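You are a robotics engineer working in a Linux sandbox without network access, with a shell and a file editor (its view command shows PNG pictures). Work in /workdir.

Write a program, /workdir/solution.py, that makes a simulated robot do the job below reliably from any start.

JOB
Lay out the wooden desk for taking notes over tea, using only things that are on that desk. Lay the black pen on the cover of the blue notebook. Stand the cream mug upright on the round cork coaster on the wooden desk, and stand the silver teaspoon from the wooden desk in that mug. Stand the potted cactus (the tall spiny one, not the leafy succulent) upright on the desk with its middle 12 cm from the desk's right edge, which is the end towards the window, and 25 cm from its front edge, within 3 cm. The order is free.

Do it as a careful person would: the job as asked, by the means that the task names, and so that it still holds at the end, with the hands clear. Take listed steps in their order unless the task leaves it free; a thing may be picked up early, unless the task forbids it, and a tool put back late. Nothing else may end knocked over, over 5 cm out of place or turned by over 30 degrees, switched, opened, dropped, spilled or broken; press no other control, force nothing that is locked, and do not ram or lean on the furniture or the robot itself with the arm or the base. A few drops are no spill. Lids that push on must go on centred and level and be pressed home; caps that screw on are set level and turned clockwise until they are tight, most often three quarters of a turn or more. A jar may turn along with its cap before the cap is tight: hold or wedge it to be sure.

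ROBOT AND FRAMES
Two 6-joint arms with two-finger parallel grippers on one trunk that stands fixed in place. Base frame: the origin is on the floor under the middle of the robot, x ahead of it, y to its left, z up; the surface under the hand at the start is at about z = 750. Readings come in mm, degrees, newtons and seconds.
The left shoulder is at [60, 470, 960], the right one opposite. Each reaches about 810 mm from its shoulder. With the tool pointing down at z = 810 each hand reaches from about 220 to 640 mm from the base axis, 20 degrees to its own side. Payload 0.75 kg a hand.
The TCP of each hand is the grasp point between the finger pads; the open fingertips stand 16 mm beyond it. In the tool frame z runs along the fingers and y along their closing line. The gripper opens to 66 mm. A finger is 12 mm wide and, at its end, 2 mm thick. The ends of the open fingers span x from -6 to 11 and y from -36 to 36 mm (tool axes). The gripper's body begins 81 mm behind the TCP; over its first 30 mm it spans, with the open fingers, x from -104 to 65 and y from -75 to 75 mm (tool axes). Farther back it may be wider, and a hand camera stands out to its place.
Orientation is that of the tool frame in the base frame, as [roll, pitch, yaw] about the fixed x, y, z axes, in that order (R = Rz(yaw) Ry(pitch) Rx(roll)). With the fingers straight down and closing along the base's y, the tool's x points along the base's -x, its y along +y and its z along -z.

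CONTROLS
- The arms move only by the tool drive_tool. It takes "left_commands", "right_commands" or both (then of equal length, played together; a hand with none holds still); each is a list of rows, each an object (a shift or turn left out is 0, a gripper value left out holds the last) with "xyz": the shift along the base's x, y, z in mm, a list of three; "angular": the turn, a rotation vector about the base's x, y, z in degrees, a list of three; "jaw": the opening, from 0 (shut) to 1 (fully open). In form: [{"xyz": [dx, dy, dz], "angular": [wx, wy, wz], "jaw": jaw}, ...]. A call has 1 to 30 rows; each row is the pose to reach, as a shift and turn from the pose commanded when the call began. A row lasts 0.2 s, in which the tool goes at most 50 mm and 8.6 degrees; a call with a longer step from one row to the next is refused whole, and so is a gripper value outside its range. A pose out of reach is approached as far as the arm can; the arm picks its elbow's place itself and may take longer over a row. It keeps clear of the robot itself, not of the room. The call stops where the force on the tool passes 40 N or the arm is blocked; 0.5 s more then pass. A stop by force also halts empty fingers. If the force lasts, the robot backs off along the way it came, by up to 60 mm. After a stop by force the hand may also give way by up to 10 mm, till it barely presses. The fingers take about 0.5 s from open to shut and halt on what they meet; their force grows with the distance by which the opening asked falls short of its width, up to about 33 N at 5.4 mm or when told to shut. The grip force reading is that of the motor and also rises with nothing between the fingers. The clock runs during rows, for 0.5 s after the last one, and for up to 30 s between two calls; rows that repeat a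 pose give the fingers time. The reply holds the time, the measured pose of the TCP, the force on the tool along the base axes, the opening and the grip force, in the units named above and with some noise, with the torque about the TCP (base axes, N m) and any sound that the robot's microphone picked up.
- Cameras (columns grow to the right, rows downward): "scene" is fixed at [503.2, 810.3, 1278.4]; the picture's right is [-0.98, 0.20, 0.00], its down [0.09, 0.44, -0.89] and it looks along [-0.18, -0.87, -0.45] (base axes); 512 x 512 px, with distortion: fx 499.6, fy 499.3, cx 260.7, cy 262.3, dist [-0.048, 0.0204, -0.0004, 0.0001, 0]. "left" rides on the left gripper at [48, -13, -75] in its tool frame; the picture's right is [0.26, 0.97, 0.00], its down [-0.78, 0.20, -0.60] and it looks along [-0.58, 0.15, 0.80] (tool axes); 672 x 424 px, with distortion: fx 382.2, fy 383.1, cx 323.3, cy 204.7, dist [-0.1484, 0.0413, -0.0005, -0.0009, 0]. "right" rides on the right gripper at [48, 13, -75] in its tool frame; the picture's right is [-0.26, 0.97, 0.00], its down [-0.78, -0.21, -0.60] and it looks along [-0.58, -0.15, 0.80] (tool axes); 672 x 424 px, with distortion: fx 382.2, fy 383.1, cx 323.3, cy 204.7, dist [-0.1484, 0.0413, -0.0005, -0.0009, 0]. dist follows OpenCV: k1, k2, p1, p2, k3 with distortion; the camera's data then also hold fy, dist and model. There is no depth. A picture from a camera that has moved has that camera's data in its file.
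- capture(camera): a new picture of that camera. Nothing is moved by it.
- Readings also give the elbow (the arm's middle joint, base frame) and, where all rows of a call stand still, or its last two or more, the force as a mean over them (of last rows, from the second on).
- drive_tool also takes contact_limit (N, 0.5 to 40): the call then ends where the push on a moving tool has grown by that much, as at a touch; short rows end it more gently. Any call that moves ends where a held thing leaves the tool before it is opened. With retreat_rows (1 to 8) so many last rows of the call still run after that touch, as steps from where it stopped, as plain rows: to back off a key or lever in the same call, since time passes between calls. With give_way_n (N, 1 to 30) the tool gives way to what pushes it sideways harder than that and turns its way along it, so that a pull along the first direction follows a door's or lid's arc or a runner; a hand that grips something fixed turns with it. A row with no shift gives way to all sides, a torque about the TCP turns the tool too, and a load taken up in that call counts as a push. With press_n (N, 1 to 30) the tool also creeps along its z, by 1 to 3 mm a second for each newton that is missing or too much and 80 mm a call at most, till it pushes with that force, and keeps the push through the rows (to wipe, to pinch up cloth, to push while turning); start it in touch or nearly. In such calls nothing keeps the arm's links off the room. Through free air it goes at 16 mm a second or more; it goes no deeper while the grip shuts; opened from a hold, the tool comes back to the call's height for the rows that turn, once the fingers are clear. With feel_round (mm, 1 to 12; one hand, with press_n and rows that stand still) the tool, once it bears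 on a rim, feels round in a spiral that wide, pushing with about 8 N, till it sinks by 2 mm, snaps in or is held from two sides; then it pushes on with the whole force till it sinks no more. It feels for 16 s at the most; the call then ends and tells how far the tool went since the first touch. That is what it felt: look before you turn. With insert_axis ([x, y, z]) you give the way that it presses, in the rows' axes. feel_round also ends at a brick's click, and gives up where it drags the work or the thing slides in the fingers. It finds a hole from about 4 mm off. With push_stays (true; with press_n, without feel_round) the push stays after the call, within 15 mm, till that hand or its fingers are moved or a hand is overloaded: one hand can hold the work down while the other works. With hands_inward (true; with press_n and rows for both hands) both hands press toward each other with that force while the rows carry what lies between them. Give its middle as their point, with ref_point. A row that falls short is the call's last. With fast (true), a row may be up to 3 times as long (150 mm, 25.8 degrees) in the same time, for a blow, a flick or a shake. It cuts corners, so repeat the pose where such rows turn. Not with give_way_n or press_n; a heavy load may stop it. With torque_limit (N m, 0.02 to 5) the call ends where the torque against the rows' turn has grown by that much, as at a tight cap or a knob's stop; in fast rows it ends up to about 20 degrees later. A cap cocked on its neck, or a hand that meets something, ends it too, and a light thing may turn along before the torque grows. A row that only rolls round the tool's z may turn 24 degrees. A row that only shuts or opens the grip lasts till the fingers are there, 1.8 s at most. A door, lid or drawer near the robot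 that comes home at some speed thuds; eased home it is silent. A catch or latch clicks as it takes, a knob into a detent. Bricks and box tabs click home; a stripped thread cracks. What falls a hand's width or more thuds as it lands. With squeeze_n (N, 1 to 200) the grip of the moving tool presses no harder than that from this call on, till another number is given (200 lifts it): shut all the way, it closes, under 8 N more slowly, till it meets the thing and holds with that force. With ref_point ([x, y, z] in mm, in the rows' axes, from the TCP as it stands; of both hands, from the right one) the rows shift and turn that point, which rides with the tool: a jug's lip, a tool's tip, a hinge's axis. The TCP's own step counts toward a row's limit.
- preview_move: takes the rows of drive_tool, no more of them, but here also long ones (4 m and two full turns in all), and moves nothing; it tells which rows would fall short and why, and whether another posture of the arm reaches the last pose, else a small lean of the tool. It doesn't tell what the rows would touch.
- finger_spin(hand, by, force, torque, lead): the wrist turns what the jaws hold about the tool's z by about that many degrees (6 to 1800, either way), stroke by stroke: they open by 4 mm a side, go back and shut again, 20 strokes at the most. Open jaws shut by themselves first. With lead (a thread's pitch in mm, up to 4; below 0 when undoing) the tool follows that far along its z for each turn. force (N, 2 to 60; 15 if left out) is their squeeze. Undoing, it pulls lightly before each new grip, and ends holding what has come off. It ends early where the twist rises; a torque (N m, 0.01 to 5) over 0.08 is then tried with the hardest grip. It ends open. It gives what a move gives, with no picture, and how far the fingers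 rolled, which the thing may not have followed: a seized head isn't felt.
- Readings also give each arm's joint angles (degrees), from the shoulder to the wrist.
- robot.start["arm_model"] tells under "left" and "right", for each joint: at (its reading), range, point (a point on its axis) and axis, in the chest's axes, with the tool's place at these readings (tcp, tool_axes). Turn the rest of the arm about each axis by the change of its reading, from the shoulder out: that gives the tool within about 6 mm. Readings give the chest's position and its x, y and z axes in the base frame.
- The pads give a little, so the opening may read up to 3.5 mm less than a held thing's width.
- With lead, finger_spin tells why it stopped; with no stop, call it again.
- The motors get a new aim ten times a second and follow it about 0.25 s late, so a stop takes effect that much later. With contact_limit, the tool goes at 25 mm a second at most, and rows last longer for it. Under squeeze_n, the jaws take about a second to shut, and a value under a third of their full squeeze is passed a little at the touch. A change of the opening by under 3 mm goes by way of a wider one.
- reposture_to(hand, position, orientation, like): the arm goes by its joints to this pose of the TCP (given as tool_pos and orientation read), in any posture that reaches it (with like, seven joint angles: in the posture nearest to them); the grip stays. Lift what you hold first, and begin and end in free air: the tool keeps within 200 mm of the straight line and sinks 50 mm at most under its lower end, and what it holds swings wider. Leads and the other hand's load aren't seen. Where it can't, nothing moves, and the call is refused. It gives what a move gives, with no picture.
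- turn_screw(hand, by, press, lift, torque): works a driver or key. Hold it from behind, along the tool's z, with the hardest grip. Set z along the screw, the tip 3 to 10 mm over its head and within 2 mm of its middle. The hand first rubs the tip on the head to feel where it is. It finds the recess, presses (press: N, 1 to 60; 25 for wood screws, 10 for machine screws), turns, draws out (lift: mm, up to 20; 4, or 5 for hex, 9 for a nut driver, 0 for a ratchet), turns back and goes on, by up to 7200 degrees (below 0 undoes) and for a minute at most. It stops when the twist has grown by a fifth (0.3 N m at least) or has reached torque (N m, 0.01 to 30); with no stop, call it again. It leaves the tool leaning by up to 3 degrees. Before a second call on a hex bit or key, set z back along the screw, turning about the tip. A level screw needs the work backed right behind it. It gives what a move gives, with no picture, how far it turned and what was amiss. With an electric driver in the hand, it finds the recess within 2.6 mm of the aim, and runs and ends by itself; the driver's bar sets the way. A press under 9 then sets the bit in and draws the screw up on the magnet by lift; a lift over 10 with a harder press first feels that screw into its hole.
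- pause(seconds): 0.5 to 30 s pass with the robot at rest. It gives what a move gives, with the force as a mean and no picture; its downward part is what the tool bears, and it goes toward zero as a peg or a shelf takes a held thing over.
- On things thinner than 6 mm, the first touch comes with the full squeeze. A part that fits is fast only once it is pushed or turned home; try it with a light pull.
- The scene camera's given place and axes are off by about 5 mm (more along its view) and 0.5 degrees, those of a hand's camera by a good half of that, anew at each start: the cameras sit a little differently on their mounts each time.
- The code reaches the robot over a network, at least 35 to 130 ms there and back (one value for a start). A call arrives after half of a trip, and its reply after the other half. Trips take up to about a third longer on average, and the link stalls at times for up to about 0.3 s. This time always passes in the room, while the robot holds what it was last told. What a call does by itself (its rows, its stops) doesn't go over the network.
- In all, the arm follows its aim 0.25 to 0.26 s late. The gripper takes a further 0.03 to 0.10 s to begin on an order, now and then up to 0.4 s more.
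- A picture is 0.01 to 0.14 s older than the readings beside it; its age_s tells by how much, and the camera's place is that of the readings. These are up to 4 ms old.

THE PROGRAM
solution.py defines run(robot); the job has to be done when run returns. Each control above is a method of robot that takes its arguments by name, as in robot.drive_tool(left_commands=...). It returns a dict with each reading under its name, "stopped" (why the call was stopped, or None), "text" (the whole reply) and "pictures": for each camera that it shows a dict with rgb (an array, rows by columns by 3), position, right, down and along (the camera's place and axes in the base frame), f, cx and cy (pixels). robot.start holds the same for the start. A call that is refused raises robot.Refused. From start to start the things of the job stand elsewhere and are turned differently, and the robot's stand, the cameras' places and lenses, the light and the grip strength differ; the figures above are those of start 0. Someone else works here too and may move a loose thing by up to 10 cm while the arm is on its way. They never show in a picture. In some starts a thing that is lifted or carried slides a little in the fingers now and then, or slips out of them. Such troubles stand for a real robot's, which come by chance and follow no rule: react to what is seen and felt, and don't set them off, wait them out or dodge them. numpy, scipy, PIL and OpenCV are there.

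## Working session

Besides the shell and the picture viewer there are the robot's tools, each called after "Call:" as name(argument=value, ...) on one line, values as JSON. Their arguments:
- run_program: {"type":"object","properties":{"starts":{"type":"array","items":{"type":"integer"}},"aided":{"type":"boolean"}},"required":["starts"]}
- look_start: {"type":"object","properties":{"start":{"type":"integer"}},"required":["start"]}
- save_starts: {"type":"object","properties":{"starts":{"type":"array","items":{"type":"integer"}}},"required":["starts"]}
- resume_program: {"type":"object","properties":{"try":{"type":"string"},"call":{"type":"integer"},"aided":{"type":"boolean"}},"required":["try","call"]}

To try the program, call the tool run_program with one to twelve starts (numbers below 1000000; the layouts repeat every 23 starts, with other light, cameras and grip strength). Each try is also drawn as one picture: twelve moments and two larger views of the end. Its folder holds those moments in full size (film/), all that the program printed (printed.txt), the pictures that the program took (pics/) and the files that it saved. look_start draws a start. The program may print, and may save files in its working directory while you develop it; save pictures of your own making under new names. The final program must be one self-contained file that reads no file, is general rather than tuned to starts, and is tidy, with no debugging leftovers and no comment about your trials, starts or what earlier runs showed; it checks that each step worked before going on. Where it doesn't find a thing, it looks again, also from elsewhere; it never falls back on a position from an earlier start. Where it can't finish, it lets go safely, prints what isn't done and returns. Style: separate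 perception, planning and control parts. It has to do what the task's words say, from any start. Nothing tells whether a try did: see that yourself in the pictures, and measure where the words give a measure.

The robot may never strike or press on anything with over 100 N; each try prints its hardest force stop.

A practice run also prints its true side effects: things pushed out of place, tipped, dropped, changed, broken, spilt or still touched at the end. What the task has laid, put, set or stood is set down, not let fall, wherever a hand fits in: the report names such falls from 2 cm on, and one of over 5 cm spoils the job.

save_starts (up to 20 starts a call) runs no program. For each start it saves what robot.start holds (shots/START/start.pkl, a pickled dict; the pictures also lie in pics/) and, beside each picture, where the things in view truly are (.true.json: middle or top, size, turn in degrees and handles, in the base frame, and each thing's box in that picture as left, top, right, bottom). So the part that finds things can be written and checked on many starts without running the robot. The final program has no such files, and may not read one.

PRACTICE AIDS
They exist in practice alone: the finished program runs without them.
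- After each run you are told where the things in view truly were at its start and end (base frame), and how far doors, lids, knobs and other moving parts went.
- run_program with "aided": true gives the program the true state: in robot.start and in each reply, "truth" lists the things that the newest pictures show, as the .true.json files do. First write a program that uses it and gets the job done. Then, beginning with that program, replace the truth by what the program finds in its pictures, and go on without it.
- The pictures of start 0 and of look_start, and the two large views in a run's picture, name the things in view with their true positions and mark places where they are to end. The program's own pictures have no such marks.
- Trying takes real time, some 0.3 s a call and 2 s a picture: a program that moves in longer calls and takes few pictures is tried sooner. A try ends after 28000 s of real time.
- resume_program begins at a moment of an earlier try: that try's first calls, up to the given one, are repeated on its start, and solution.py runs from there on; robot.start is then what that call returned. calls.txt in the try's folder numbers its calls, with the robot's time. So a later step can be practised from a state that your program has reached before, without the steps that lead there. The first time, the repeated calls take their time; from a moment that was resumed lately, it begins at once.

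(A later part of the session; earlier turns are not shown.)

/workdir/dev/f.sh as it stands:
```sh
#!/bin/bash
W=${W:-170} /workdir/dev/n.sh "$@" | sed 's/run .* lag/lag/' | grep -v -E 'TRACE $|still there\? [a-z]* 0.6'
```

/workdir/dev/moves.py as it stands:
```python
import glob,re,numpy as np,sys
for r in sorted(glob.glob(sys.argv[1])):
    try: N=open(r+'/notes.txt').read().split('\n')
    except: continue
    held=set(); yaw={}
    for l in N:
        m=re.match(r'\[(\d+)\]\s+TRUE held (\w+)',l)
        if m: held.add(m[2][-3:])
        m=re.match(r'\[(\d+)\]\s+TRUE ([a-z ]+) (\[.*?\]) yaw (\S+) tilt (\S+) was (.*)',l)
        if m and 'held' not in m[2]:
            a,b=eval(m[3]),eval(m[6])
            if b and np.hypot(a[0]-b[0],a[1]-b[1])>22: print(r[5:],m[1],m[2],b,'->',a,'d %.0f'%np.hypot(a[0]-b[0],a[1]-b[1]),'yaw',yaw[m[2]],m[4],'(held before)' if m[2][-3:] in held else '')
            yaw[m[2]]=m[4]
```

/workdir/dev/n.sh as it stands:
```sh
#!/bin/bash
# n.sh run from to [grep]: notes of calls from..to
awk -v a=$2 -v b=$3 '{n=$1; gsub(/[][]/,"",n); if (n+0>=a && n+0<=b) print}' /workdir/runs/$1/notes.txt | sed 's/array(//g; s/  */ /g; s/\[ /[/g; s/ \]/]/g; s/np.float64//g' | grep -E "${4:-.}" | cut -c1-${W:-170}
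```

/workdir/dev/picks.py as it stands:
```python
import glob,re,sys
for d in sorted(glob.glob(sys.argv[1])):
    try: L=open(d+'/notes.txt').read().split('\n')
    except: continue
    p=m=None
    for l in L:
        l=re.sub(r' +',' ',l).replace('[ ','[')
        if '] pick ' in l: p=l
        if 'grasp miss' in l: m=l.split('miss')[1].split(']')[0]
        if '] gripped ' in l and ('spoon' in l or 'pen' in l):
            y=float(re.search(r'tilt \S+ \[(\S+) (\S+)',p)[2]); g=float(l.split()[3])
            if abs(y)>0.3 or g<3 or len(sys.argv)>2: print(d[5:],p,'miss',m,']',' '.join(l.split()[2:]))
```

Call:
run_program(starts=[237,171,173,174,175,177,178], aided=true)

```text
start 237: the program ran to its end; ended at 434 s after 199 calls; force stops 0; side effects: none; picture: runs/021_start237/film.png
truly, at the start (base frame, mm): potted cactus middle [500.0, -242.0, 811.0], turned -136.0 degrees; desk window end top [270.0, -180.0, 750.0], turned -90.0 degrees; pen middle [234.0, -23.0, 755.0], turned 133.0 degrees; notebook middle [316.0, 207.0, 756.0], turned -93.0 degrees; mug middle [562.0, -121.0, 797.0], turned 39.0 degrees; coaster top [390.0, -120.0, 756.0], turned -90.0 degrees; teaspoon middle [218.0, -235.0, 757.0], turned 48.0 degrees; coaster middle [390.0, -120.0, 753.0], turned -90.0 degrees; mouse battery cover middle [568.0, 298.0, 778.0], turned -102.0 degrees; monitor screen middle [763.0, 69.0, 970.0], turned to -0.1 degrees (shut 0.0, open 20.0); menu mouse button middle [617.0, 272.0, 777.0], slid to -0.0 (shut 0.0, open 1.0); computer mouse middle [591.0, 293.0, 764.0], turned -102.0 degrees; mouse mat middle [601.0, 301.0, 751.0], turned -99.0 degrees
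truly, at the end (base frame, mm): potted cactus middle [368.0, -265.0, 811.0], turned -91.0 degrees; desk window end top [270.0, -180.0, 750.0], turned -90.0 degrees; pen middle [318.0, 211.0, 767.0], turned 163.0 degrees; notebook middle [316.0, 207.0, 756.0], turned -93.0 degrees; mug middle [384.0, -102.0, 803.0], turned 110.0 degrees; coaster top [390.0, -119.0, 756.0], turned -90.0 degrees; teaspoon middle [386.0, -109.0, 822.0], turned -94.0 degrees; mouse battery cover middle [568.0, 298.0, 778.0], turned -102.0 degrees; computer mouse middle [591.0, 293.0, 764.0], turned -102.0 degrees; main mouse button middle [623.0, 300.0, 778.0], slid to -0.0 (shut 0.0, open 1.0); right arrow key middle [654.0, 520.0, 787.0], slid to -0.0 (shut 0.0, open 1.0); scroll wheel middle [622.0, 286.0, 778.0], turned to -0.0 degrees (shut 0.0, open 360.0); mouse mat middle [601.0, 301.0, 751.0], turned -99.0 degrees; down arrow key middle [654.0, 538.0, 787.0], slid to -0.0 (shut 0.0, open 1.0); menu mouse button middle [617.0, 272.0, 777.0], slid to -0.0 (shut 0.0, open 1.0); end key middle [663.0, 520.0, 789.0], slid to -0.0 (shut 0.0, open 1.0)
truly, parts that move: monitor screen turns from 0 (shut) to 20 (open) degrees: -0.1 at the start, -0.1 to -0.1 on the way, -0.1 at the end; menu mouse button slides from 0 (shut) to 1 (open) mm: -0 at the start, -0 to -0 on the way, -0 at the end; second shift key slides from 0 (shut) to 1 (open) mm: -0 at the start, -0 to -0 on the way, -0 at the end; enter key slides from 0 (shut) to 1 (open) mm: -0 at the start, -0 to -0 on the way, -0 at the end; touchpad slides from 0 (shut) to 1 (open) mm: -0 at the start, -0 to -0 on the way, -0 at the end; apostrophe key slides from 0 (shut) to 1 (open) mm: -0 at the start, -0 to -0 on the way,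 -0 at the end; backslash key slides from 0 (shut) to 1 (open) mm: -0 at the start, -0 to -0 on the way, -0 at the end; main mouse button slides from 0 (shut) to 1 (open) mm: -0 at the start, -0 to -0 on the way, -0 at the end
cpu 112 calls 199

start 171: the program ran to its end; ended at 317 s after 159 calls; force stops 0; side effects: none; picture: runs/021_start171/film.png
truly, at the start (base frame, mm): potted cactus middle [715.0, -299.0, 811.0], turned -162.0 degrees; desk window end top [320.0, -230.0, 750.0], turned -90.0 degrees; pen middle [301.0, -154.0, 755.0], turned -41.0 degrees; notebook middle [315.0, 91.0, 756.0], turned 172.0 degrees; mug middle [514.0, -14.0, 797.0], turned -18.0 degrees; coaster top [440.0, -170.0, 756.0], turned -90.0 degrees; teaspoon middle [292.0, -347.0, 757.0], turned -123.0 degrees; coaster middle [440.0, -170.0, 753.0], turned -90.0 degrees; night mode button middle [675.0, -189.0, 888.0], slid to -0.0 (shut 0.0, open 1.0); monitor power button middle [675.0, -189.0, 865.0], slid to -0.0 (shut 0.0, open 1.0)
truly, at the end (base frame, mm): potted cactus middle [420.0, -315.0, 811.0], turned -100.0 degrees; desk window end top [320.0, -230.0, 750.0], turned -90.0 degrees; pen middle [286.0, 104.0, 768.0], turned -100.0 degrees; notebook middle [315.0, 91.0, 756.0], turned 172.0 degrees; mug middle [442.0, -190.0, 803.0], turned -84.0 degrees; coaster top [440.0, -170.0, 756.0], turned -90.0 degrees; teaspoon middle [435.0, -154.0, 825.0], turned -87.0 degrees; coaster middle [440.0, -170.0, 753.0], turned -90.0 degrees; flask lid middle [400.0, 850.0, 922.0], turned -90.0 degrees
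truly, parts that move: night mode button slides from 0 (shut) to 1 (open) mm: -0 at the start, -0 to -0 on the way, -0 at the end; monitor power button slides from 0 (shut) to 1 (open) mm: -0 at the start, -0 to -0 on the way, -0 at the end; main mouse button slides from 0 (shut) to 1 (open) mm: -0 at the start, -0 to -0 on the way, -0 at the end; scroll wheel turns from 0 (shut) to 360 (open) degrees: -0 at the start, -0 to -0 on the way, -0 at the end; menu mouse button slides from 0 (shut) to 1 (open) mm: -0 at the start, -0 to -0 on the way, -0 at the end; down arrow key slides from 0 (shut) to 1 (open) mm: -0 at the start, -0 to -0 on the way, -0 at the end; left arrow key slides from 0 (shut) to 1 (open) mm: -0 at the start, -0 to -0 on the way, -0 at the end; touchpad slides from 0 (shut) to 1 (open) mm: -0 at the start, -0 to -0 on the way, -0 at the end
cpu 74 calls 159

start 173: the program ran to its end; ended at 329 s after 158 calls; force stops 0; side effects: none; picture: runs/021_start173/film.png
truly, at the start (base frame, mm): potted cactus middle [753.0, -290.0, 811.0], turned 10.0 degrees; desk window end top [370.0, -180.0, 750.0], turned -90.0 degrees; pen middle [244.0, -51.0, 755.0], turned -93.0 degrees; notebook middle [361.0, 204.0, 756.0], turned -56.0 degrees; mug middle [614.0, -137.0, 797.0], turned 104.0 degrees; coaster top [490.0, -120.0, 756.0], turned -90.0 degrees; teaspoon middle [337.0, -225.0, 757.0], turned -84.0 degrees; coaster middle [490.0, -120.0, 753.0], turned -90.0 degrees; night mode button middle [725.0, -139.0, 888.0], slid to -0.0 (shut 0.0, open 1.0); monitor power button middle [725.0, -139.0, 865.0], slid to -0.0 (shut 0.0, open 1.0)
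truly, at the end (base frame, mm): potted cactus middle [471.0, -263.0, 811.0], turned 85.0 degrees; desk window end top [370.0, -180.0, 750.0], turned -90.0 degrees; pen middle [360.0, 205.0, 768.0], turned -146.0 degrees; notebook middle [361.0, 204.0, 756.0], turned -56.0 degrees; mug middle [497.0, -101.0, 803.0], turned 80.0 degrees; coaster top [491.0, -120.0, 756.0], turned -90.0 degrees; teaspoon middle [512.0, -119.0, 825.0], turned 180.0 degrees
truly, parts that move: night mode button slides from 0 (shut) to 1 (open) mm: -0 at the start, -0 to -0 on the way, -0 at the end; monitor power button slides from 0 (shut) to 1 (open) mm: -0 at the start, -0 to -0 on the way, -0 at the end; main mouse button slides from 0 (shut) to 1 (open) mm: -0 at the start, -0 to -0 on the way, -0 at the end; menu mouse button slides from 0 (shut) to 1 (open) mm: -0 at the start, -0 to -0 on the way, -0 at the end; scroll wheel turns from 0 (shut) to 360 (open) degrees: -0 at the start, -0 to -0 on the way, -0 at the end; right arrow key slides from 0 (shut) to 1 (open) mm: -0 at the start, -0 to -0 on the way, -0 at the end; down arrow key slides from 0 (shut) to 1 (open) mm: -0 at the start, -0 to -0 on the way, -0 at the end; monitor screen turns from 0 (shut) to 20 (open) degrees: -0.1 at the start, -0.1 to -0.1 on the way, -0.1 at the end
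cpu 76 calls 158

start 174: the program ran to its end; ended at 354 s after 181 calls; force stops 0; side effects: none; picture: runs/021_start174/film.png
truly, at the start (base frame, mm): potted cactus middle [692.0, -217.0, 811.0], turned 109.0 degrees; desk window end top [370.0, -80.0, 750.0], turned -90.0 degrees; pen middle [462.0, 91.0, 755.0], turned -161.0 degrees; notebook middle [367.0, 289.0, 756.0], turned -31.0 degrees; mug middle [617.0, -72.0, 797.0], turned 91.0 degrees; coaster top [472.0, -5.0, 756.0], turned -178.0 degrees; teaspoon middle [302.0, 32.0, 757.0], turned 179.0 degrees; coaster middle [472.0, -5.0, 753.0], turned -178.0 degrees
truly, at the end (base frame, mm): potted cactus middle [473.0, -165.0, 811.0], turned 153.0 degrees; desk window end top [370.0, -80.0, 750.0], turned -90.0 degrees; pen middle [367.0, 282.0, 768.0], turned -123.0 degrees; notebook middle [367.0, 289.0, 756.0], turned -31.0 degrees; mug middle [472.0, 16.0, 803.0], turned 88.0 degrees; coaster top [472.0, -5.0, 756.0], turned -178.0 degrees; teaspoon middle [489.0, -7.0, 825.0], turned 171.0 degrees
truly, parts that move: menu mouse button slides from 0 (shut) to 1 (open) mm: -0 at the start, -0 to -0 on the way, -0 at the end; main mouse button slides from 0 (shut) to 1 (open) mm: -0 at the start, -0 to -0 on the way, -0 at the end; scroll wheel turns from 0 (shut) to 360 (open) degrees: -0 at the start, -0 to -0 on the way, -0 at the end; night mode button slides from 0 (shut) to 1 (open) mm: -0 at the start, -0 to -0 on the way, -0 at the end; monitor power button slides from 0 (shut) to 1 (open) mm: -0 at the start, -0 to -0 on the way, -0 at the end; monitor screen turns from 0 (shut) to 20 (open) degrees: -0.1 at the start, -0.1 to -0.1 on the way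, -0.1 at the end; monitor neck turns from 0 (shut) to -30 (open) degrees: 0 at the start, 0 to 0 on the way, 0 at the end
[72] mug: things have been moved
cpu 85 calls 181

start 175: the program ran to its end; ended at 323 s after 154 calls; force stops 0; side effects: none; picture: runs/021_start175/film.png
truly, at the start (base frame, mm): potted cactus middle [710.0, -340.0, 811.0], turned -81.0 degrees; desk window end top [320.0, -180.0, 750.0], turned -90.0 degrees; pen middle [408.0, -9.0, 755.0], turned 176.0 degrees; notebook middle [340.0, 149.0, 756.0], turned -146.0 degrees; mug middle [603.0, -70.0, 797.0], turned -41.0 degrees; coaster top [328.0, -111.0, 756.0], turned -78.0 degrees; teaspoon middle [281.0, -310.0, 757.0], turned -175.0 degrees; coaster middle [328.0, -111.0, 753.0], turned -78.0 degrees
truly, at the end (base frame, mm): potted cactus middle [422.0, -263.0, 811.0], turned -3.0 degrees; desk window end top [320.0, -180.0, 750.0], turned -90.0 degrees; pen middle [337.0, 149.0, 768.0], turned -56.0 degrees; notebook middle [340.0, 149.0, 756.0], turned -146.0 degrees; mug middle [332.0, -95.0, 803.0], turned 77.0 degrees; coaster top [328.0, -111.0, 756.0], turned -78.0 degrees; teaspoon middle [315.0, -98.0, 825.0], turned -47.0 degrees; mouse battery cover middle [618.0, 298.0, 778.0], turned -102.0 degrees
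truly, parts that move: main mouse button slides from 0 (shut) to 1 (open) mm: -0 at the start, -0 to -0 on the way, -0 at the end; scroll wheel turns from 0 (shut) to 360 (open) degrees: -0 at the start, -0 to -0 on the way, -0 at the end; menu mouse button slides from 0 (shut) to 1 (open) mm: -0 at the start, -0 to -0 on the way, -0 at the end; touchpad slides from 0 (shut) to 1 (open) mm: -0 at the start, -0 to -0 on the way, -0 at the end; night mode button slides from 0 (shut) to 1 (open) mm: -0 at the start, -0 to -0 on the way, -0 at the end; monitor power button slides from 0 (shut) to 1 (open) mm: -0 at the start, -0 to -0 on the way, -0 at the end; monitor screen turns from 0 (shut) to 20 (open) degrees: -0.1 at the start, -0.1 to -0.1 on the way, -0.1 at the end; monitor neck turns from 0 (shut) to -30 (open) degrees: 0 at the start, 0 to 0 on the way, 0 at the end
cpu 74 calls 154

start 177: the program ran to its end; ended at 350 s after 171 calls; force stops 0; side effects: none; picture: runs/021_start177/film.png
truly, at the start (base frame, mm): potted cactus middle [541.0, -275.0, 811.0], turned 76.0 degrees; desk window end top [320.0, -180.0, 750.0], turned -90.0 degrees; pen middle [320.0, -121.0, 755.0], turned 132.0 degrees; notebook middle [294.0, 212.0, 756.0], turned -12.0 degrees; mug middle [579.0, -22.0, 797.0], turned 73.0 degrees; coaster top [440.0, -120.0, 756.0], turned -90.0 degrees; teaspoon middle [305.0, -264.0, 757.0], turned -143.0 degrees; coaster middle [440.0, -120.0, 753.0], turned -90.0 degrees; night mode button middle [675.0, -139.0, 888.0], slid to -0.0 (shut 0.0, open 1.0); monitor power button middle [675.0, -139.0, 865.0], slid to -0.0 (shut 0.0, open 1.0); mouse battery cover middle [618.0, 298.0, 778.0], turned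 -102.0 degrees
truly, at the end (base frame, mm): potted cactus middle [423.0, -264.0, 811.0], turned 106.0 degrees; desk window end top [320.0, -180.0, 750.0], turned -90.0 degrees; pen middle [295.0, 209.0, 768.0], turned -104.0 degrees; notebook middle [294.0, 212.0, 756.0], turned -12.0 degrees; mug middle [456.0, -110.0, 803.0], turned 32.0 degrees; coaster top [440.0, -120.0, 756.0], turned -90.0 degrees; teaspoon middle [437.0, -102.0, 825.0], turned -76.0 degrees; mouse battery cover middle [618.0, 298.0, 778.0], turned -102.0 degrees
truly, parts that move: night mode button slides from 0 (shut) to 1 (open) mm: -0 at the start, -0 to -0 on the way, -0 at the end; monitor power button slides from 0 (shut) to 1 (open) mm: -0 at the start, -0 to -0 on the way, -0 at the end; main mouse button slides from 0 (shut) to 1 (open) mm: -0 at the start, -0 to -0 on the way, -0 at the end; scroll wheel turns from 0 (shut) to 360 (open) degrees: -0 at the start, -0 to -0 on the way, -0 at the end; menu mouse button slides from 0 (shut) to 1 (open) mm: -0 at the start, -0 to -0 on the way, -0 at the end; end key slides from 0 (shut) to 1 (open) mm: -0 at the start, -0 to -0 on the way, -0 at the end; second shift key slides from 0 (shut) to 1 (open) mm: -0 at the start, -0 to -0 on the way, -0 at the end; touchpad slides from 0 (shut) to 1 (open) mm: -0 at the start, -0 to -0 on the way, -0 at the end
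[39] pen: it has been moved
cpu 81 calls 171

start 178: the program ran to its end; ended at 367 s after 180 calls; force stops 0; side effects: none; picture: runs/021_start178/film.png
truly, at the start (base frame, mm): potted cactus middle [611.0, -307.0, 811.0], turned -60.0 degrees; desk window end top [370.0, -180.0, 750.0], turned -90.0 degrees; pen middle [260.0, -57.0, 755.0], turned -87.0 degrees; notebook middle [397.0, 215.0, 756.0], turned 87.0 degrees; mug middle [558.0, 28.0, 797.0], turned -44.0 degrees; coaster top [397.0, -113.0, 756.0], turned 177.0 degrees; teaspoon middle [287.0, -299.0, 757.0], turned -74.0 degrees; coaster middle [397.0, -113.0, 753.0], turned 177.0 degrees; night mode button middle [725.0, -139.0, 888.0], slid to -0.0 (shut 0.0, open 1.0); monitor power button middle [725.0, -139.0, 865.0], slid to -0.0 (shut 0.0, open 1.0)
truly, at the end (base frame, mm): potted cactus middle [471.0, -263.0, 811.0], turned -15.0 degrees; desk window end top [370.0, -180.0, 750.0], turned -90.0 degrees; pen middle [398.0, 218.0, 768.0], turned -3.0 degrees; notebook middle [397.0, 215.0, 756.0], turned 87.0 degrees; mug middle [411.0, -130.0, 803.0], turned -51.0 degrees; coaster top [397.0, -113.0, 756.0], turned 177.0 degrees; teaspoon middle [397.0, -98.0, 825.0], turned -76.0 degrees
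truly, parts that move: night mode button slides from 0 (shut) to 1 (open) mm: -0 at the start, -0 to -0 on the way, -0 at the end; monitor power button slides from 0 (shut) to 1 (open) mm: -0 at the start, -0 to -0 on the way, -0 at the end; main mouse button slides from 0 (shut) to 1 (open) mm: -0 at the start, -0 to -0 on the way, -0 at the end; scroll wheel turns from 0 (shut) to 360 (open) degrees: -0 at the start, -0 to -0 on the way, -0 at the end; menu mouse button slides from 0 (shut) to 1 (open) mm: -0 at the start, -0 to -0 on the way, -0 at the end; touchpad slides from 0 (shut) to 1 (open) mm: -0 at the start, -0 to -0 on the way, -0 at the end; second control key slides from 0 (shut) to 1 (open) mm: -0 at the start, -0 to -0 on the way, -0 at the end; monitor screen turns from 0 (shut) to 20 (open) degrees: -0.1 at the start, -0.1 to -0.1 on the way, -0.1 at the end
[71] mug: things have been moved
cpu 88 calls 180
```

```bash
cd /workdir && python3 dev/picks.py 'runs/021*' all | cut -c1-200; python3 dev/moves.py 'runs/021*' | cut -c1-200; W=190 dev/f.sh 021_start237 30 75 | grep -v "still there\|TRUE \(mug\|potted\|teaspoon\|coaster\)" | head -70; diff <(cut -d' ' -f4 runs/020_start237/calls.txt) <(cut -d' ' -f4 runs/021_start237/calls.txt)
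```

```text
021_start171 [33] pick right tilt 20.0 [-6.08 0. 15.75] 1.8 skew 0.0 lean 0.0 miss  [0.22 0.86 0.12 ] pen 8.6 [0.21 1.36 0.22]
021_start171 [90] pick right tilt 20.0 [-43.69 0. 18.08] 2.5 skew 0.0 lean 0.0 miss  [-0.32 0.94 0.27 ] spoon 7.7 [-0.52 1.44 0.27]
021_start173 [33] pick left tilt 16.0 [-3.28 -2.65 17.96] 2.3 skew 0.0 lean -12.0 miss  [0.71 0.86 2.81 ] pen 8.8 [1.22 -1.03 2.52]
021_start173 [91] pick right tilt 30.0 [-44.56 0. 14.91] 2.4 skew 0.0 lean 0.0 miss  [-0.2 0.86 -0.18 ] spoon 7.3 [0.3 0.33 -0.1 ]
021_start174 [44] pick left tilt 10.0 [-3.42 -0. 16.12] 1.3 skew 0.0 lean 0.0 miss  [2.14 -2.68 2.2  ] pen 8.7 [3.76 -3.74 3.06]
021_start174 [110] pick left tilt 0.0 [-35.35 0. 16. ] 3.0 skew 0.0 lean 0.0 miss  [0.59 -0.98 1.  ] spoon 7.2 [0.87 -0.48 0.9 ]
021_start175 [32] pick left tilt 20.0 [6.08 0. 15.75] 1.7 skew -0.0 lean 0.0 miss  [-1.29 -0.42 1.16 ] pen 8.8 [0.03 -1.7 1.55]
021_start175 [87] pick right tilt 30.0 [-52.56 0. 14.91] 2.4 skew 0.0 lean 0.0 miss  [3.11 0.08 0.33 ] spoon 8.2 [3.01 0.28 0.33]
021_start177 [47] pick left tilt 10.0 [-3.28 0. 17.3 ] 1.3 skew 0.0 lean -0.0 miss  [0.4 0.17 0.53 ] pen 10.3 [1.05 -0.86 0.71]
021_start177 [104] pick right tilt 0.0 [-36.65 0. 16. ] 3.4 skew 0.0 lean 0.0 miss  [0.26 -0.64 0.59 ] spoon 7.0 [-0.59 0.78 0.49]
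021_start178 [44] pick left tilt 10.0 [-3.28 0. 17.3 ] 2.0 skew 0.0 lean -0.0 miss  [1.21 -0.51 0.37 ] pen 8.6 [2. -1.82 0.99]
021_start178 [109] pick right tilt 10.0 [-39.42 0. 16.12] 3.3 skew 0.0 lean 0.0 miss  [0.12 -0.01 -0.17 ] spoon 7.6 [0.25 -0.3 -0.06]
021_start237 [44] pick left tilt 12.0 [0.65 -2.48 16.69] 2.0 skew 0.0 lean 12.0 miss  [1.7 1.27 2.56 ] pen 8.9 [2.1 -0.82 2.48]
021_start237 [102] pick right tilt 40.0 [-8.76 -1.91 17.98] 6.2 skew -20.0 lean -0.0 miss  [1.44 0.43 -0.14 ] spoon 1.9 [1.12 0.66 -0.05]
021_start237 [132] pick right tilt 10.0 [-47.28 0. 17.3 ] 3.4 skew 0.0 lean -0.0 miss  [1. 0.26 -0.09 ] spoon 7.8 [1.53 -0.27 -0.07]
021_start174 71 mug [617.0, -72.0, 797.0] -> [575.0, -29.0, 797.0] d 60 yaw 91.0 94.0 
021_start174 90 mug [575.0, -29.0, 797.0] -> [595.0, -19.0, 804.0] d 22 yaw 94.0 73.0 
021_start177 36 pen [320.0, -121.0, 755.0] -> [263.0, -51.0, 755.0] d 90 yaw 132.0 132.0 
021_start178 70 mug [558.0, 28.0, 797.0] -> [616.0, 24.0, 797.0] d 58 yaw -44.0 -44.0 
[30] moved left miss [-1.93 -2.81 -0.79] lag [0.24 0.07 1.2 -0.57 -0.12 0.36] F [-6.9, 16.2, -5.4] 
[32] moved left miss [-1.2 -1.1 4.] lag [-0.29 1.02 -0.46 -0.06 0.2 -0.45] F [13.5, -3.3, 5.3] 
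[33] moved right miss [0.61 -0.23 -3.07] lag [0.09 0.11 1.22 -0.31 0.16 0.39] F [-12.3, -5.6, -10.2] 
[35] moved right miss [-1.7 -0. -0.7] lag [0.36 1.39 0.25 -0.24 -0.39 0.12] F [12.9, 3.1, 5.1] 
[35] monitor 13 0.47 31949 [453. 254. 686. 673.]
[36] moved left miss [2.34 0.54 -0.34] lag [0.17 0.44 -0.23 -0.26 1.29 -0.31] F [-11.5, 6.0, -10.5] 
[38] moved left miss [-1.7 0.6 -1.1] lag [-0.11 1.11 -0.35 0.09 0.25 0.16] F [12.6, -2.5, 4.7] 
[39] moved right miss [0.65 -0.65 0.49] lag [-0.23 0.02 1.3 0.41 0.18 -0.49] F [-9.7, -14.6, -10.8] 
[41] moved right miss [-2.5 -0.9 -0.9] lag [0.32 0.93 0.77 -0.27 -0.55 0.3] F [12.7, 2.3, 5.6] 
[41] monitor 15 0.54 61690 [451. 250. 688. 677.]
[41] search mug [([544., -131., 750.]), 0.5, 0.79, 6.57), ([541., 364., 750.]), 0.12, 0.2, 4.86), ([544., 385., 750.]), 0.1, 0.16, 4.84)]
[41] search cactus [([497., -241., 750.]), 0.53, 0.82, 6.4), ([790., 389., 750.]), 0.22, 0.49, 1.37), ([773., 378., 772.]), 0.19, 0.46, 1.12), ([500., -259., 750.]), 0.09, 0.23, 6.77), ([754
[41] search notebook [([314., 202., 750.]), 0.71, 0.88, 6.44), ([313., 202., 750.]), 0.69, 0.88, 6.46), ([288., 230., 750.]), 0.22, 0.28, 6.0)]
[41] search coaster [([387., -119., 750.]), 0.72, 0.85, 6.97), ([389., -121., 750.]), 0.45, 0.65, 7.07), ([388., -124., 750.]), 0.3, 0.44, 7.01)]
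[41] search pen [([232., -24., 750.]), 0.64, 0.81, 5.52), ([221., -11., 750.]), 0.57, 0.77, 5.05), ([249., -43., 750.]), 0.48, 0.68, 5.46), ([358., 158., 763.]), 0.17, 0.3, 7.06), ([361., 22
[41] search spoon [([214., -237., 750.]), 0.46, 0.69, 5.34), ([231., -20., 750.]), 0.36, 0.6, 5.25), ([239., -28., 750.]), 0.34, 0.51, 5.47), ([363., 238., 763.]), 0.12, 0.26, 7.8), ([360., 
[41] relocate mug [544. -131. 750.] [([544.5, -130.9, 750.]), 0.52, 0.8, 6.22), ([544.5, -130.9, 750.]), 0.4, 0.8, 6.22), ([549.3, -131.2, 750.]), 0.29, 0.5, 6.18), ([544.6, -126.4, 750.]), 
[41] relocate cactus [497. -241. 750.] [([496.8, -240.4, 750.]), 0.55, 0.82, 6.4), ([496.8, -240.4, 750.]), 0.41, 0.82, 6.4), ([475.3, -247. , 772.]), 0.15, 0.42, 6.43), ([489.9, -216.9, 772
[41] relocate notebook [314. 202. 750.] [([313. , 202.5, 750.]), 0.74, 0.88, 6.44), ([312.9, 202.5, 750.]), 0.72, 0.88, 6.45), ([313. , 202.5, 750.]), 0.44, 0.88, 6.44)]
[41] relocate coaster [387. -119. 750.] [([387. , -118.5, 750.]), 0.75, 0.86, 6.97), ([387. , -118.5, 750.]), 0.43, 0.86, 6.97)]
[41] relocate pen [232. -24. 750.] [([231.6, -23.2, 750.]), 0.64, 0.81, 5.51), ([219.7, -10.3, 750.]), 0.57, 0.78, 4.97), ([232.1, -24. , 750.]), 0.4, 0.81, 5.51)]
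[41] relocate spoon [214. -237. 750.] [([213.8, -237. , 750.]), 0.46, 0.7, 5.39), ([213.8, -237. , 750.]), 0.35, 0.7, 5.39), ([211.7, -239. , 750.]), 0.35, 0.68, 5.09)]
[41] desk [114.73 -381.] -0.28 -0.28 [True True] 0.3164036426928673
[41] plan pen ('left', 2.92)
[42] moved left miss [2.49 -1.14 1.08] lag [0.29 0.7 -0.48 0.38 1.24 -0.42] F [-10.1, 15.5, -1.1] 
[43] relocate pen [232. -23. 750.] [([231.6, -24.5, 750.]), 0.68, 0.82, 1.0), ([222.1, -15.4, 750.]), 0.57, 0.77, 0.99), ([246.7, -41.4, 750.]), 0.54, 0.72, 0.93), ([231.6, -24.5, 750.]), 0.
[44] moved left miss [-2.84 1.37 1.72] lag [-0.01 -0.09 0.02 0.45 0.73 -0.39] F [3.3, -3.5, 5.6] 
[44] pick left tilt 12.0 [0.65 -2.48 16.69] 2.0 skew 0.0 lean 12.0
[45] confirm pen [7.4 -8.1 0.] -0.6 0.89 0.56
[47] moved left miss [-0.19 1.56 -1.75] lag [0.05 0.07 0.62 0.56 0.61 -0.63] F [-6.1, 13.5, 4.8] 
[48] moved left miss [-0.29 0.36 -1.45] lag [0.06 0.23 0.54 0.35 0.08 -0.15] F [-5.6, 12.1, 2.4] 
[49] moved left miss [-1.19 0.56 -1.15] lag [-0.01 2.07 0.62 0.32 0.15 -0.22] F [5.7, -11.5, -6.7] 
[50] moved left miss [-1.19 0.36 -0.75] lag [-0.02 2.14 0.55 0.33 0.23 -0.25] F [1.0, -1.7, -7.3] 
[51] moved left miss [-1.09 0.96 -0.35] lag [-0.29 2.21 0.45 0.4 0.55 -0.32] F [-2.3, 2.7, -6.7] 
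[53] moved left miss [1.71 1.3 4.56] lag [0.25 -0.28 0.53 0.31 1.34 -0.34] F [-3.3, 11.2, 11.2] 
[53] grasp miss [1.7 1.27 2.56] [0.21 -1.53 -2.94]
[55] gripped pen 8.9 [2.1 -0.82 2.48]
[56] TRUE held pen [233.0, -21.0, 761.0] off [3.4 0.7 0.9] in tool [1.8 -2.7 -1.6] tilt 10 believed 1 gap 8.9
[56] moved left miss [-2.24 2.25 -4.81] lag [-0.03 2.82 0.15 0.4 0.72 -0.36] F [0.2, 2.1, -8.7] 
[57] TRUE held pen [251.0, -24.0, 767.0] off [2.8 1.6 0.6] in tool [0.7 -3. -1.2] tilt 9 believed 1 gap 8.9
[57] moved left miss [1.2 -1.29 3.51] lag [-0.28 0.22 0.57 0.5 0.4 -0.39] F [-9.4, 17.0, 2.5] 
[58] TRUE held pen [252.0, -22.0, 785.0] off [3.5 1.1 0.6] in tool [1.6 -3.1 -1.3] tilt 10 believed 0 gap 8.9
[58] moved left miss [1.51 1.11 -0.52] lag [-0.16 2.43 0.74 0.23 0.28 0.03] F [-1.3, 0.3, -8.4] 
[59] TRUE held pen [318.0, 201.0, 801.0] off [2.2 0.8 0.4] in tool [1.9 -1.4 -0.6] tilt 9 believed 0 gap 8.9
[59] moved left miss [2.68 -2.24 2.62] lag [-0.33 1.65 -0.39 0.89 0.99 -0.93] F [9.1, -10.1, -6.5] 
[61] TRUE held pen [318.0, 202.0, 802.0] off [2.1 1.3 0.8] in tool [1.7 -1.7 -1.1] tilt 9 believed 1 gap 8.9
[61] moved right miss [1.14 2.09 -3.03] lag [0.03 0.61 0.12 -1.06 0.22 1.1] F [1.7, 4.3, 5.8] 
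[62] in grip [(0.74, 0.88, 2, 2), (0.4, 0.81, 58, 3), (0.44, 0.64, 58, 7)]
[62] relocate notebook [313. 202. 750.] [([314. , 207.2, 750.]), 0.58, 0.81, 0.99), ([313.8, 207.3, 750.]), 0.57, 0.81, 0.99), ([314. , 207.2, 750.]), 0.41, 0.81, 0.99), ([283.4, 182.4, 750.
[63] TRUE held pen [316.0, 209.0, 796.0] off [1.8 -0.1 -2.] in tool [1.8 -0.8 1.9] tilt 9 believed 0 gap 8.9
[63] moved left miss [0.19 1.91 0.] lag [-0.1 -0.24 0.68 0.89 0.25 -0.75] F [-9.5, 5.0, 3.0] 
[64] TRUE held pen [316.0, 207.0, 775.0] off [1.5 0.1 -2.1] in tool [1.4 -1. 1.9] tilt 9 believed 0 gap 8.9
[64] moved left miss [0.45 -0.31 0.06] lag [0.15 -0.24 -0.03 0.72 0.61 -0.72] F [0.4, 0.7, 3.8] 
[64] put miss 9 [0.46 -0.3 0.06]
[65] TRUE held pen [316.0, 206.0, 768.0] off [2. -0.7 -2.1] in tool [2.1 -0.3 2.] tilt 9 believed 0 gap 8.9
[65] moved left miss [-0.01 -0.41 4.08] lag [0.13 -0.91 0.1 0.78 1.05 -0.68] F [-1.5, 4.5, 16.0] 
[65] put miss -2 [-0.02 -0.43 4.08]
[66] TRUE held pen [316.0, 206.0, 768.0] off [1.8 -0.7 -2.5] in tool [2. -0.4 2.4] tilt 9 believed 0 gap 8.9
[67] TRUE held pen [318.0, 211.0, 767.0] off [3.5 4.5 -3.8] in tool [2.1 -6. 2.5] tilt 54 believed 0 gap 23.7
[68] moved left miss [-0.23 -0.53 1.22] lag [-0.11 1.54 0.33 0.14 0.76 -0.05] F [-2.5, 0.1, -9.9] 
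[70] moved left miss [1.71 -1.43 -1.09] lag [-0.19 2.06 -0.77 0.26 1.18 -0.16] F [11.5, -8.9, -1.6] 
[71] relocate pen [314. 207. 763.] [([316.1, 210.3, 763.]), 0.6, 0.75, 1.0), ([331.6, 206.4, 763.]), 0.5, 0.69, 1.0), ([305.7, 214. , 763.]), 0.46, 0.68, 1.0), ([307. , 213.2, 763.]), 0.35, 
[71] plan mug ('right', 1.38)
[72] moved left miss [0.8 0.5 -0.3] lag [0.28 1.18 0.56 -0.2 -0.22 0.59] F [1.1, -2.1, -7.8] 
[73] moved right miss [1.04 -1.44 0.99] lag [-0.15 0.27 1.48 0.16 -0.86 -0.66] F [-18.1, -9.2, -3.1] 
[74] relocate mug [544. -131. 750.] [([544.6, -130.4, 750.]), 0.52, 0.76, 1.0), ([544.8, -130.3, 750.]), 0.38, 0.77, 1.0), ([547.9, -104.1, 750.]), 0.16, 0.26, 1.0), ([569.6, -106.7, 750.]),
[75] moved right miss [0.41 2.19 0.92] lag [-0.14 0.77 -0.52 -0.17 0.58 0.18] F [5.5, 2.9, 6.5] 
[75] pick right tilt 10.0 [-22.61 28.3 79.68] 1.0 skew 0.0 lean -0.0
47a48,51
> drive_tool
> drive_tool
> drive_tool
> drive_tool
75d78
< drive_tool
104,106d106
< drive_tool
< drive_tool
< drive_tool
135a136
> drive_tool
146a148
> drive_tool
166d167
< drive_tool
```

Call:
run_program(starts=[181,182,183,187,189,192,195], aided=true)

```text
start 181: the program ran to its end; ended at 406 s after 199 calls; force stops 0; side effects: none; picture: runs/022_start181/film.png
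truly, at the start (base frame, mm): potted cactus middle [597.0, -306.0, 811.0], turned -44.0 degrees; desk window end top [320.0, -180.0, 750.0], turned -90.0 degrees; pen middle [264.0, -60.0, 755.0], turned -163.0 degrees; notebook middle [338.0, 207.0, 756.0], turned 168.0 degrees; mug middle [590.0, -113.0, 797.0], turned 68.0 degrees; coaster top [440.0, -120.0, 756.0], turned -90.0 degrees; teaspoon middle [246.0, -179.0, 757.0], turned -23.0 degrees; coaster middle [440.0, -120.0, 753.0], turned -90.0 degrees; night mode button middle [675.0, -139.0, 888.0], slid to -0.0 (shut 0.0, open 1.0); monitor power button middle [675.0, -139.0, 865.0], slid to -0.0 (shut 0.0, open 1.0); mouse battery cover middle [618.0, 298.0, 778.0], turned -102.0 degrees
truly, at the end (base frame, mm): potted cactus middle [423.0, -263.0, 811.0], turned 2.0 degrees; desk window end top [320.0, -180.0, 750.0], turned -90.0 degrees; pen middle [335.0, 200.0, 768.0], turned -101.0 degrees; notebook middle [338.0, 207.0, 756.0], turned 168.0 degrees; mug middle [458.0, -114.0, 803.0], turned 21.0 degrees; coaster top [440.0, -120.0, 756.0], turned -90.0 degrees; teaspoon middle [436.0, -102.0, 827.0], turned -85.0 degrees; mouse battery cover middle [618.0, 298.0, 778.0], turned -102.0 degrees
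truly, parts that move: night mode button slides from 0 (shut) to 1 (open) mm: -0 at the start, -0 to -0 on the way, -0 at the end; monitor power button slides from 0 (shut) to 1 (open) mm: -0 at the start, -0 to -0 on the way, -0 at the end; main mouse button slides from 0 (shut) to 1 (open) mm: -0 at the start, -0 to -0 on the way, -0 at the end; scroll wheel turns from 0 (shut) to 360 (open) degrees: -0 at the start, -0 to -0 on the way, -0 at the end; menu mouse button slides from 0 (shut) to 1 (open) mm: -0 at the start, -0 to -0 on the way, -0 at the end; second control key slides from 0 (shut) to 1 (open) mm: -0 at the start, -0 to -0 on the way, -0 at the end; touchpad slides from 0 (shut) to 1 (open) mm: -0 at the start, -0 to -0 on the way, -0 at the end; monitor screen turns from 0 (shut) to 20 (open) degrees: -0.1 at the start, -0.1 to -0.1 on the way, -0.1 at the end
[123] spoon: it has been moved
cpu 109 calls 199

start 182: the program ran to its end; ended at 304 s after 155 calls; force stops 0; side effects: none; picture: runs/022_start182/film.png
truly, at the start (base frame, mm): potted cactus middle [700.0, -312.0, 811.0], turned 6.0 degrees; desk window end top [370.0, -180.0, 750.0], turned -90.0 degrees; pen middle [303.0, -44.0, 755.0], turned 104.0 degrees; notebook middle [438.0, 225.0, 756.0], turned -2.0 degrees; mug middle [625.0, 60.0, 797.0], turned -55.0 degrees; coaster top [464.0, -80.0, 756.0], turned 27.0 degrees; teaspoon middle [323.0, -219.0, 757.0], turned -150.0 degrees; coaster middle [464.0, -80.0, 753.0], turned 27.0 degrees
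truly, at the end (base frame, mm): potted cactus middle [474.0, -265.0, 811.0], turned -9.0 degrees; desk window end top [370.0, -180.0, 750.0], turned -90.0 degrees; pen middle [451.0, 224.0, 767.0], turned 89.0 degrees; notebook middle [438.0, 225.0, 756.0], turned -2.0 degrees; mug middle [477.0, -96.0, 803.0], turned -58.0 degrees; coaster top [464.0, -80.0, 756.0], turned 27.0 degrees; teaspoon middle [484.0, -81.0, 823.0], turned 164.0 degrees
truly, parts that move: main mouse button slides from 0 (shut) to 1 (open) mm: -0 at the start, -0 to -0 on the way, -0 at the end; scroll wheel turns from 0 (shut) to 360 (open) degrees: -0 at the start, -0 to -0 on the way, -0 at the end; menu mouse button slides from 0 (shut) to 1 (open) mm: -0 at the start, -0 to -0 on the way, -0 at the end; touchpad slides from 0 (shut) to 1 (open) mm: -0 at the start, -0 to -0 on the way, -0 at the end; second shift key slides from 0 (shut) to 1 (open) mm: -0 at the start, -0 to -0 on the way, -0 at the end; night mode button slides from 0 (shut) to 1 (open) mm: -0 at the start, -0 to -0 on the way, -0 at the end; monitor power button slides from 0 (shut) to 1 (open) mm: -0 at the start, -0 to -0 on the way, -0 at the end; enter key slides from 0 (shut) to 1 (open) mm: -0 at the start, -0 to -0 on the way, -0 at the end
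cpu 73 calls 155

start 183: the program ran to its end; ended at 301 s after 156 calls; force stops 0; side effects: none; picture: runs/022_start183/film.png
truly, at the start (base frame, mm): potted cactus middle [642.0, -244.0, 811.0], turned -100.0 degrees; desk window end top [370.0, -180.0, 750.0], turned -90.0 degrees; pen middle [326.0, -107.0, 755.0], turned -124.0 degrees; notebook middle [349.0, 212.0, 756.0], turned -34.0 degrees; mug middle [602.0, 69.0, 797.0], turned -1.0 degrees; coaster top [466.0, -31.0, 756.0], turned 109.0 degrees; teaspoon middle [307.0, -268.0, 757.0], turned 85.0 degrees; coaster middle [466.0, -31.0, 753.0], turned 109.0 degrees
truly, at the end (base frame, mm): potted cactus middle [472.0, -265.0, 811.0], turned -55.0 degrees; pen middle [350.0, 201.0, 768.0], turned -125.0 degrees; notebook middle [349.0, 212.0, 756.0], turned -34.0 degrees; mug middle [486.0, -41.0, 803.0], turned -20.0 degrees; coaster top [466.0, -31.0, 756.0], turned 109.0 degrees; teaspoon middle [484.0, -27.0, 824.0], turned -169.0 degrees
truly, parts that move: main mouse button slides from 0 (shut) to 1 (open) mm: -0 at the start, -0 to -0 on the way, -0 at the end; scroll wheel turns from 0 (shut) to 360 (open) degrees: -0 at the start, -0 to -0 on the way, -0 at the end; menu mouse button slides from 0 (shut) to 1 (open) mm: -0 at the start, -0 to -0 on the way, -0 at the end; touchpad slides from 0 (shut) to 1 (open) mm: -0 at the start, -0 to -0 on the way, -0 at the end; night mode button slides from 0 (shut) to 1 (open) mm: -0 at the start, -0 to -0 on the way, -0 at the end; monitor power button slides from 0 (shut) to 1 (open) mm: -0 at the start, -0 to -0 on the way, -0 at the end; monitor screen turns from 0 (shut) to 20 (open) degrees: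 -0.1 at the start, -0.1 to -0.1 on the way, -0.1 at the end; monitor neck turns from 0 (shut) to -30 (open) degrees: 0 at the start, 0 to 0 on the way, 0 at the end
cpu 71 calls 156

start 187: the program ran to its end; ended at 340 s after 171 calls; force stops 0; side effects: none; picture: runs/022_start187/film.png
truly, at the start (base frame, mm): potted cactus middle [677.0, -183.0, 811.0], turned -178.0 degrees; desk window end top [370.0, -130.0, 750.0], turned -90.0 degrees; pen middle [302.0, -33.0, 755.0], turned -37.0 degrees; notebook middle [367.0, 252.0, 756.0], turned -38.0 degrees; mug middle [624.0, 73.0, 797.0], turned -113.0 degrees; coaster top [490.0, -70.0, 756.0], turned -90.0 degrees; teaspoon middle [401.0, -266.0, 757.0], turned -85.0 degrees; coaster middle [490.0, -70.0, 753.0], turned -90.0 degrees
truly, at the end (base frame, mm): potted cactus middle [470.0, -216.0, 811.0], turned -132.0 degrees; desk window end top [370.0, -130.0, 750.0], turned -90.0 degrees; pen middle [371.0, 248.0, 768.0], turned 50.0 degrees; notebook middle [367.0, 252.0, 756.0], turned -38.0 degrees; mug middle [482.0, -89.0, 803.0], turned -125.0 degrees; coaster top [490.0, -70.0, 756.0], turned -90.0 degrees; teaspoon middle [489.0, -59.0, 824.0], turned -67.0 degrees
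truly, parts that move: main mouse button slides from 0 (shut) to 1 (open) mm: -0 at the start, -0 to -0 on the way, -0 at the end; scroll wheel turns from 0 (shut) to 360 (open) degrees: -0 at the start, -0 to -0 on the way, -0 at the end; menu mouse button slides from 0 (shut) to 1 (open) mm: -0 at the start, -0 to -0 on the way, -0 at the end; night mode button slides from 0 (shut) to 1 (open) mm: -0 at the start, -0 to -0 on the way, -0 at the end; monitor power button slides from 0 (shut) to 1 (open) mm: -0 at the start, -0 to -0 on the way, -0 at the end; monitor screen turns from 0 (shut) to 20 (open) degrees: -0.1 at the start, -0.1 to -0.1 on the way, -0.1 at the end; monitor neck turns from 0 (shut) to -30 (open) degrees: 0 at the start, 0 to 0 on the way, 0 at the end
[90] spoon: things have been moved
cpu 79 calls 171

start 189: the program ran to its end; ended at 342 s after 166 calls; force stops 0; side effects: none; picture: runs/022_start189/film.png
truly, at the start (base frame, mm): potted cactus middle [557.0, -303.0, 811.0], turned 94.0 degrees; desk window end top [320.0, -180.0, 750.0], turned -90.0 degrees; pen middle [238.0, -31.0, 755.0], turned -154.0 degrees; notebook middle [422.0, 166.0, 756.0], turned 93.0 degrees; mug middle [600.0, 45.0, 797.0], turned -77.0 degrees; coaster top [393.0, -153.0, 756.0], turned -174.0 degrees; teaspoon middle [267.0, -157.0, 757.0], turned 75.0 degrees; coaster middle [393.0, -153.0, 753.0], turned -174.0 degrees; night mode button middle [675.0, -139.0, 888.0], slid to -0.0 (shut 0.0, open 1.0); monitor power button middle [675.0, -139.0, 865.0], slid to -0.0 (shut 0.0, open 1.0); mouse battery cover middle [618.0, 298.0, 778.0], turned -102.0 degrees
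truly, at the end (base frame, mm): potted cactus middle [424.0, -263.0, 811.0], turned 124.0 degrees; desk window end top [320.0, -180.0, 750.0], turned -90.0 degrees; pen middle [421.0, 171.0, 768.0], turned -176.0 degrees; notebook middle [422.0, 166.0, 756.0], turned 93.0 degrees; mug middle [387.0, -174.0, 803.0], turned -117.0 degrees; coaster top [393.0, -153.0, 756.0], turned -174.0 degrees; teaspoon middle [413.0, -160.0, 825.0], turned 163.0 degrees; coaster middle [393.0, -153.0, 753.0], turned -174.0 degrees; mouse battery cover middle [618.0, 298.0, 778.0], turned -102.0 degrees
truly, parts that move: night mode button slides from 0 (shut) to 1 (open) mm: -0 at the start, -0 to -0 on the way, -0 at the end; monitor power button slides from 0 (shut) to 1 (open) mm: -0 at the start, -0 to -0 on the way, -0 at the end; main mouse button slides from 0 (shut) to 1 (open) mm: -0 at the start, -0 to -0 on the way, -0 at the end; right arrow key slides from 0 (shut) to 1 (open) mm: -0 at the start, -0 to -0 on the way, -0 at the end; scroll wheel turns from 0 (shut) to 360 (open) degrees: -0 at the start, -0 to -0 on the way, -0 at the end; menu mouse button slides from 0 (shut) to 1 (open) mm: -0 at the start, -0 to -0 on the way, -0 at the end; end key slides from 0 (shut) to 1 (open) mm: -0 at the start, -0 to -0 on the way, -0 at the end; monitor screen turns from 0 (shut) to 20 (open) degrees: -0.1 at the start, -0.1 to -0.1 on the way, -0.1 at the end
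cpu 81 calls 166

start 192: the program ran to its end; ended at 323 s after 171 calls; force stops 0; side effects: none; picture: runs/022_start192/film.png
truly, at the start (base frame, mm): potted cactus middle [711.0, -217.0, 811.0], turned -57.0 degrees; desk window end top [370.0, -80.0, 750.0], turned -90.0 degrees; pen middle [346.0, 107.0, 755.0], turned -3.0 degrees; notebook middle [342.0, 255.0, 756.0], turned 113.0 degrees; mug middle [639.0, 167.0, 797.0], turned 177.0 degrees; coaster top [490.0, -20.0, 756.0], turned -90.0 degrees; teaspoon middle [361.0, -20.0, 757.0], turned -57.0 degrees; coaster middle [490.0, -20.0, 753.0], turned -90.0 degrees
truly, at the end (base frame, mm): potted cactus middle [469.0, -171.0, 811.0], turned -72.0 degrees; desk window end top [370.0, -80.0, 750.0], turned -90.0 degrees; pen middle [342.0, 254.0, 767.0], turned 22.0 degrees; notebook middle [342.0, 255.0, 756.0], turned 113.0 degrees; mug middle [473.0, -18.0, 803.0], turned 165.0 degrees; coaster top [490.0, -21.0, 756.0], turned -90.0 degrees; teaspoon middle [497.0, -42.0, 826.0], turned 107.0 degrees
truly, parts that move: menu mouse button slides from 0 (shut) to 1 (open) mm: -0 at the start, -0 to -0 on the way, -0 at the end; main mouse button slides from 0 (shut) to 1 (open) mm: -0 at the start, -0 to -0 on the way, -0 at the end; scroll wheel turns from 0 (shut) to 360 (open) degrees: -0 at the start, -0 to -0 on the way, -0 at the end; night mode button slides from 0 (shut) to 1 (open) mm: -0 at the start, -0 to -0 on the way, -0 at the end; monitor power button slides from 0 (shut) to 1 (open) mm: -0 at the start, -0 to -0 on the way, -0 at the end; monitor screen turns from 0 (shut) to 20 (open) degrees: -0.1 at the start, -0.1 to -0.1 on the way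, -0.1 at the end; monitor neck turns from 0 (shut) to -30 (open) degrees: 0 at the start, 0 to 0 on the way, 0 at the end
[40] pen: it has been moved
cpu 78 calls 171

start 195: the program ran to its end; ended at 583 s after 270 calls; force stops 0; side effects: none; picture: runs/022_start195/film.png
truly, at the start (base frame, mm): potted cactus middle [614.0, -136.0, 811.0], turned 25.0 degrees; desk window end top [370.0, -80.0, 750.0], turned -90.0 degrees; pen middle [441.0, 92.0, 755.0], turned -175.0 degrees; notebook middle [436.0, 324.0, 756.0], turned -1.0 degrees; mug middle [642.0, 88.0, 797.0], turned 149.0 degrees; coaster top [465.0, 5.0, 756.0], turned -98.0 degrees; teaspoon middle [309.0, -139.0, 757.0], turned -105.0 degrees; coaster middle [465.0, 5.0, 753.0], turned -98.0 degrees
truly, at the end (base frame, mm): potted cactus middle [468.0, -167.0, 811.0], turned 40.0 degrees; desk window end top [370.0, -80.0, 750.0], turned -90.0 degrees; pen middle [440.0, 316.0, 768.0], turned -90.0 degrees; notebook middle [436.0, 324.0, 756.0], turned -1.0 degrees; mug middle [451.0, 15.0, 803.0], turned 143.0 degrees; coaster top [465.0, 5.0, 756.0], turned -98.0 degrees; teaspoon middle [483.0, 8.0, 825.0], turned -160.0 degrees
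truly, parts that move: menu mouse button slides from 0 (shut) to 1 (open) mm: -0 at the start, -0 to -0 on the way, -0 at the end; main mouse button slides from 0 (shut) to 1 (open) mm: -0 at the start, -0 to -0 on the way, -0 at the end; scroll wheel turns from 0 (shut) to 360 (open) degrees: -0 at the start, -0 to -0 on the way, -0 at the end; night mode button slides from 0 (shut) to 1 (open) mm: -0 at the start, -0 to -0 on the way, -0 at the end; monitor power button slides from 0 (shut) to 1 (open) mm: -0 at the start, -0 to -0 on the way, -0 at the end; monitor screen turns from 0 (shut) to 20 (open) degrees: -0.1 at the start, -0.1 to -0.1 on the way, -0.1 at the end; monitor neck turns from 0 (shut) to -30 (open) degrees: 0 at the start, 0 to 0 on the way, 0 at the end
[81] mug: it has slid in the fingers
[130] spoon: stopped in row 14 (right hand): the held thing left t
[159] spoon: the fingers do not hold it
cpu 153 calls 270
```

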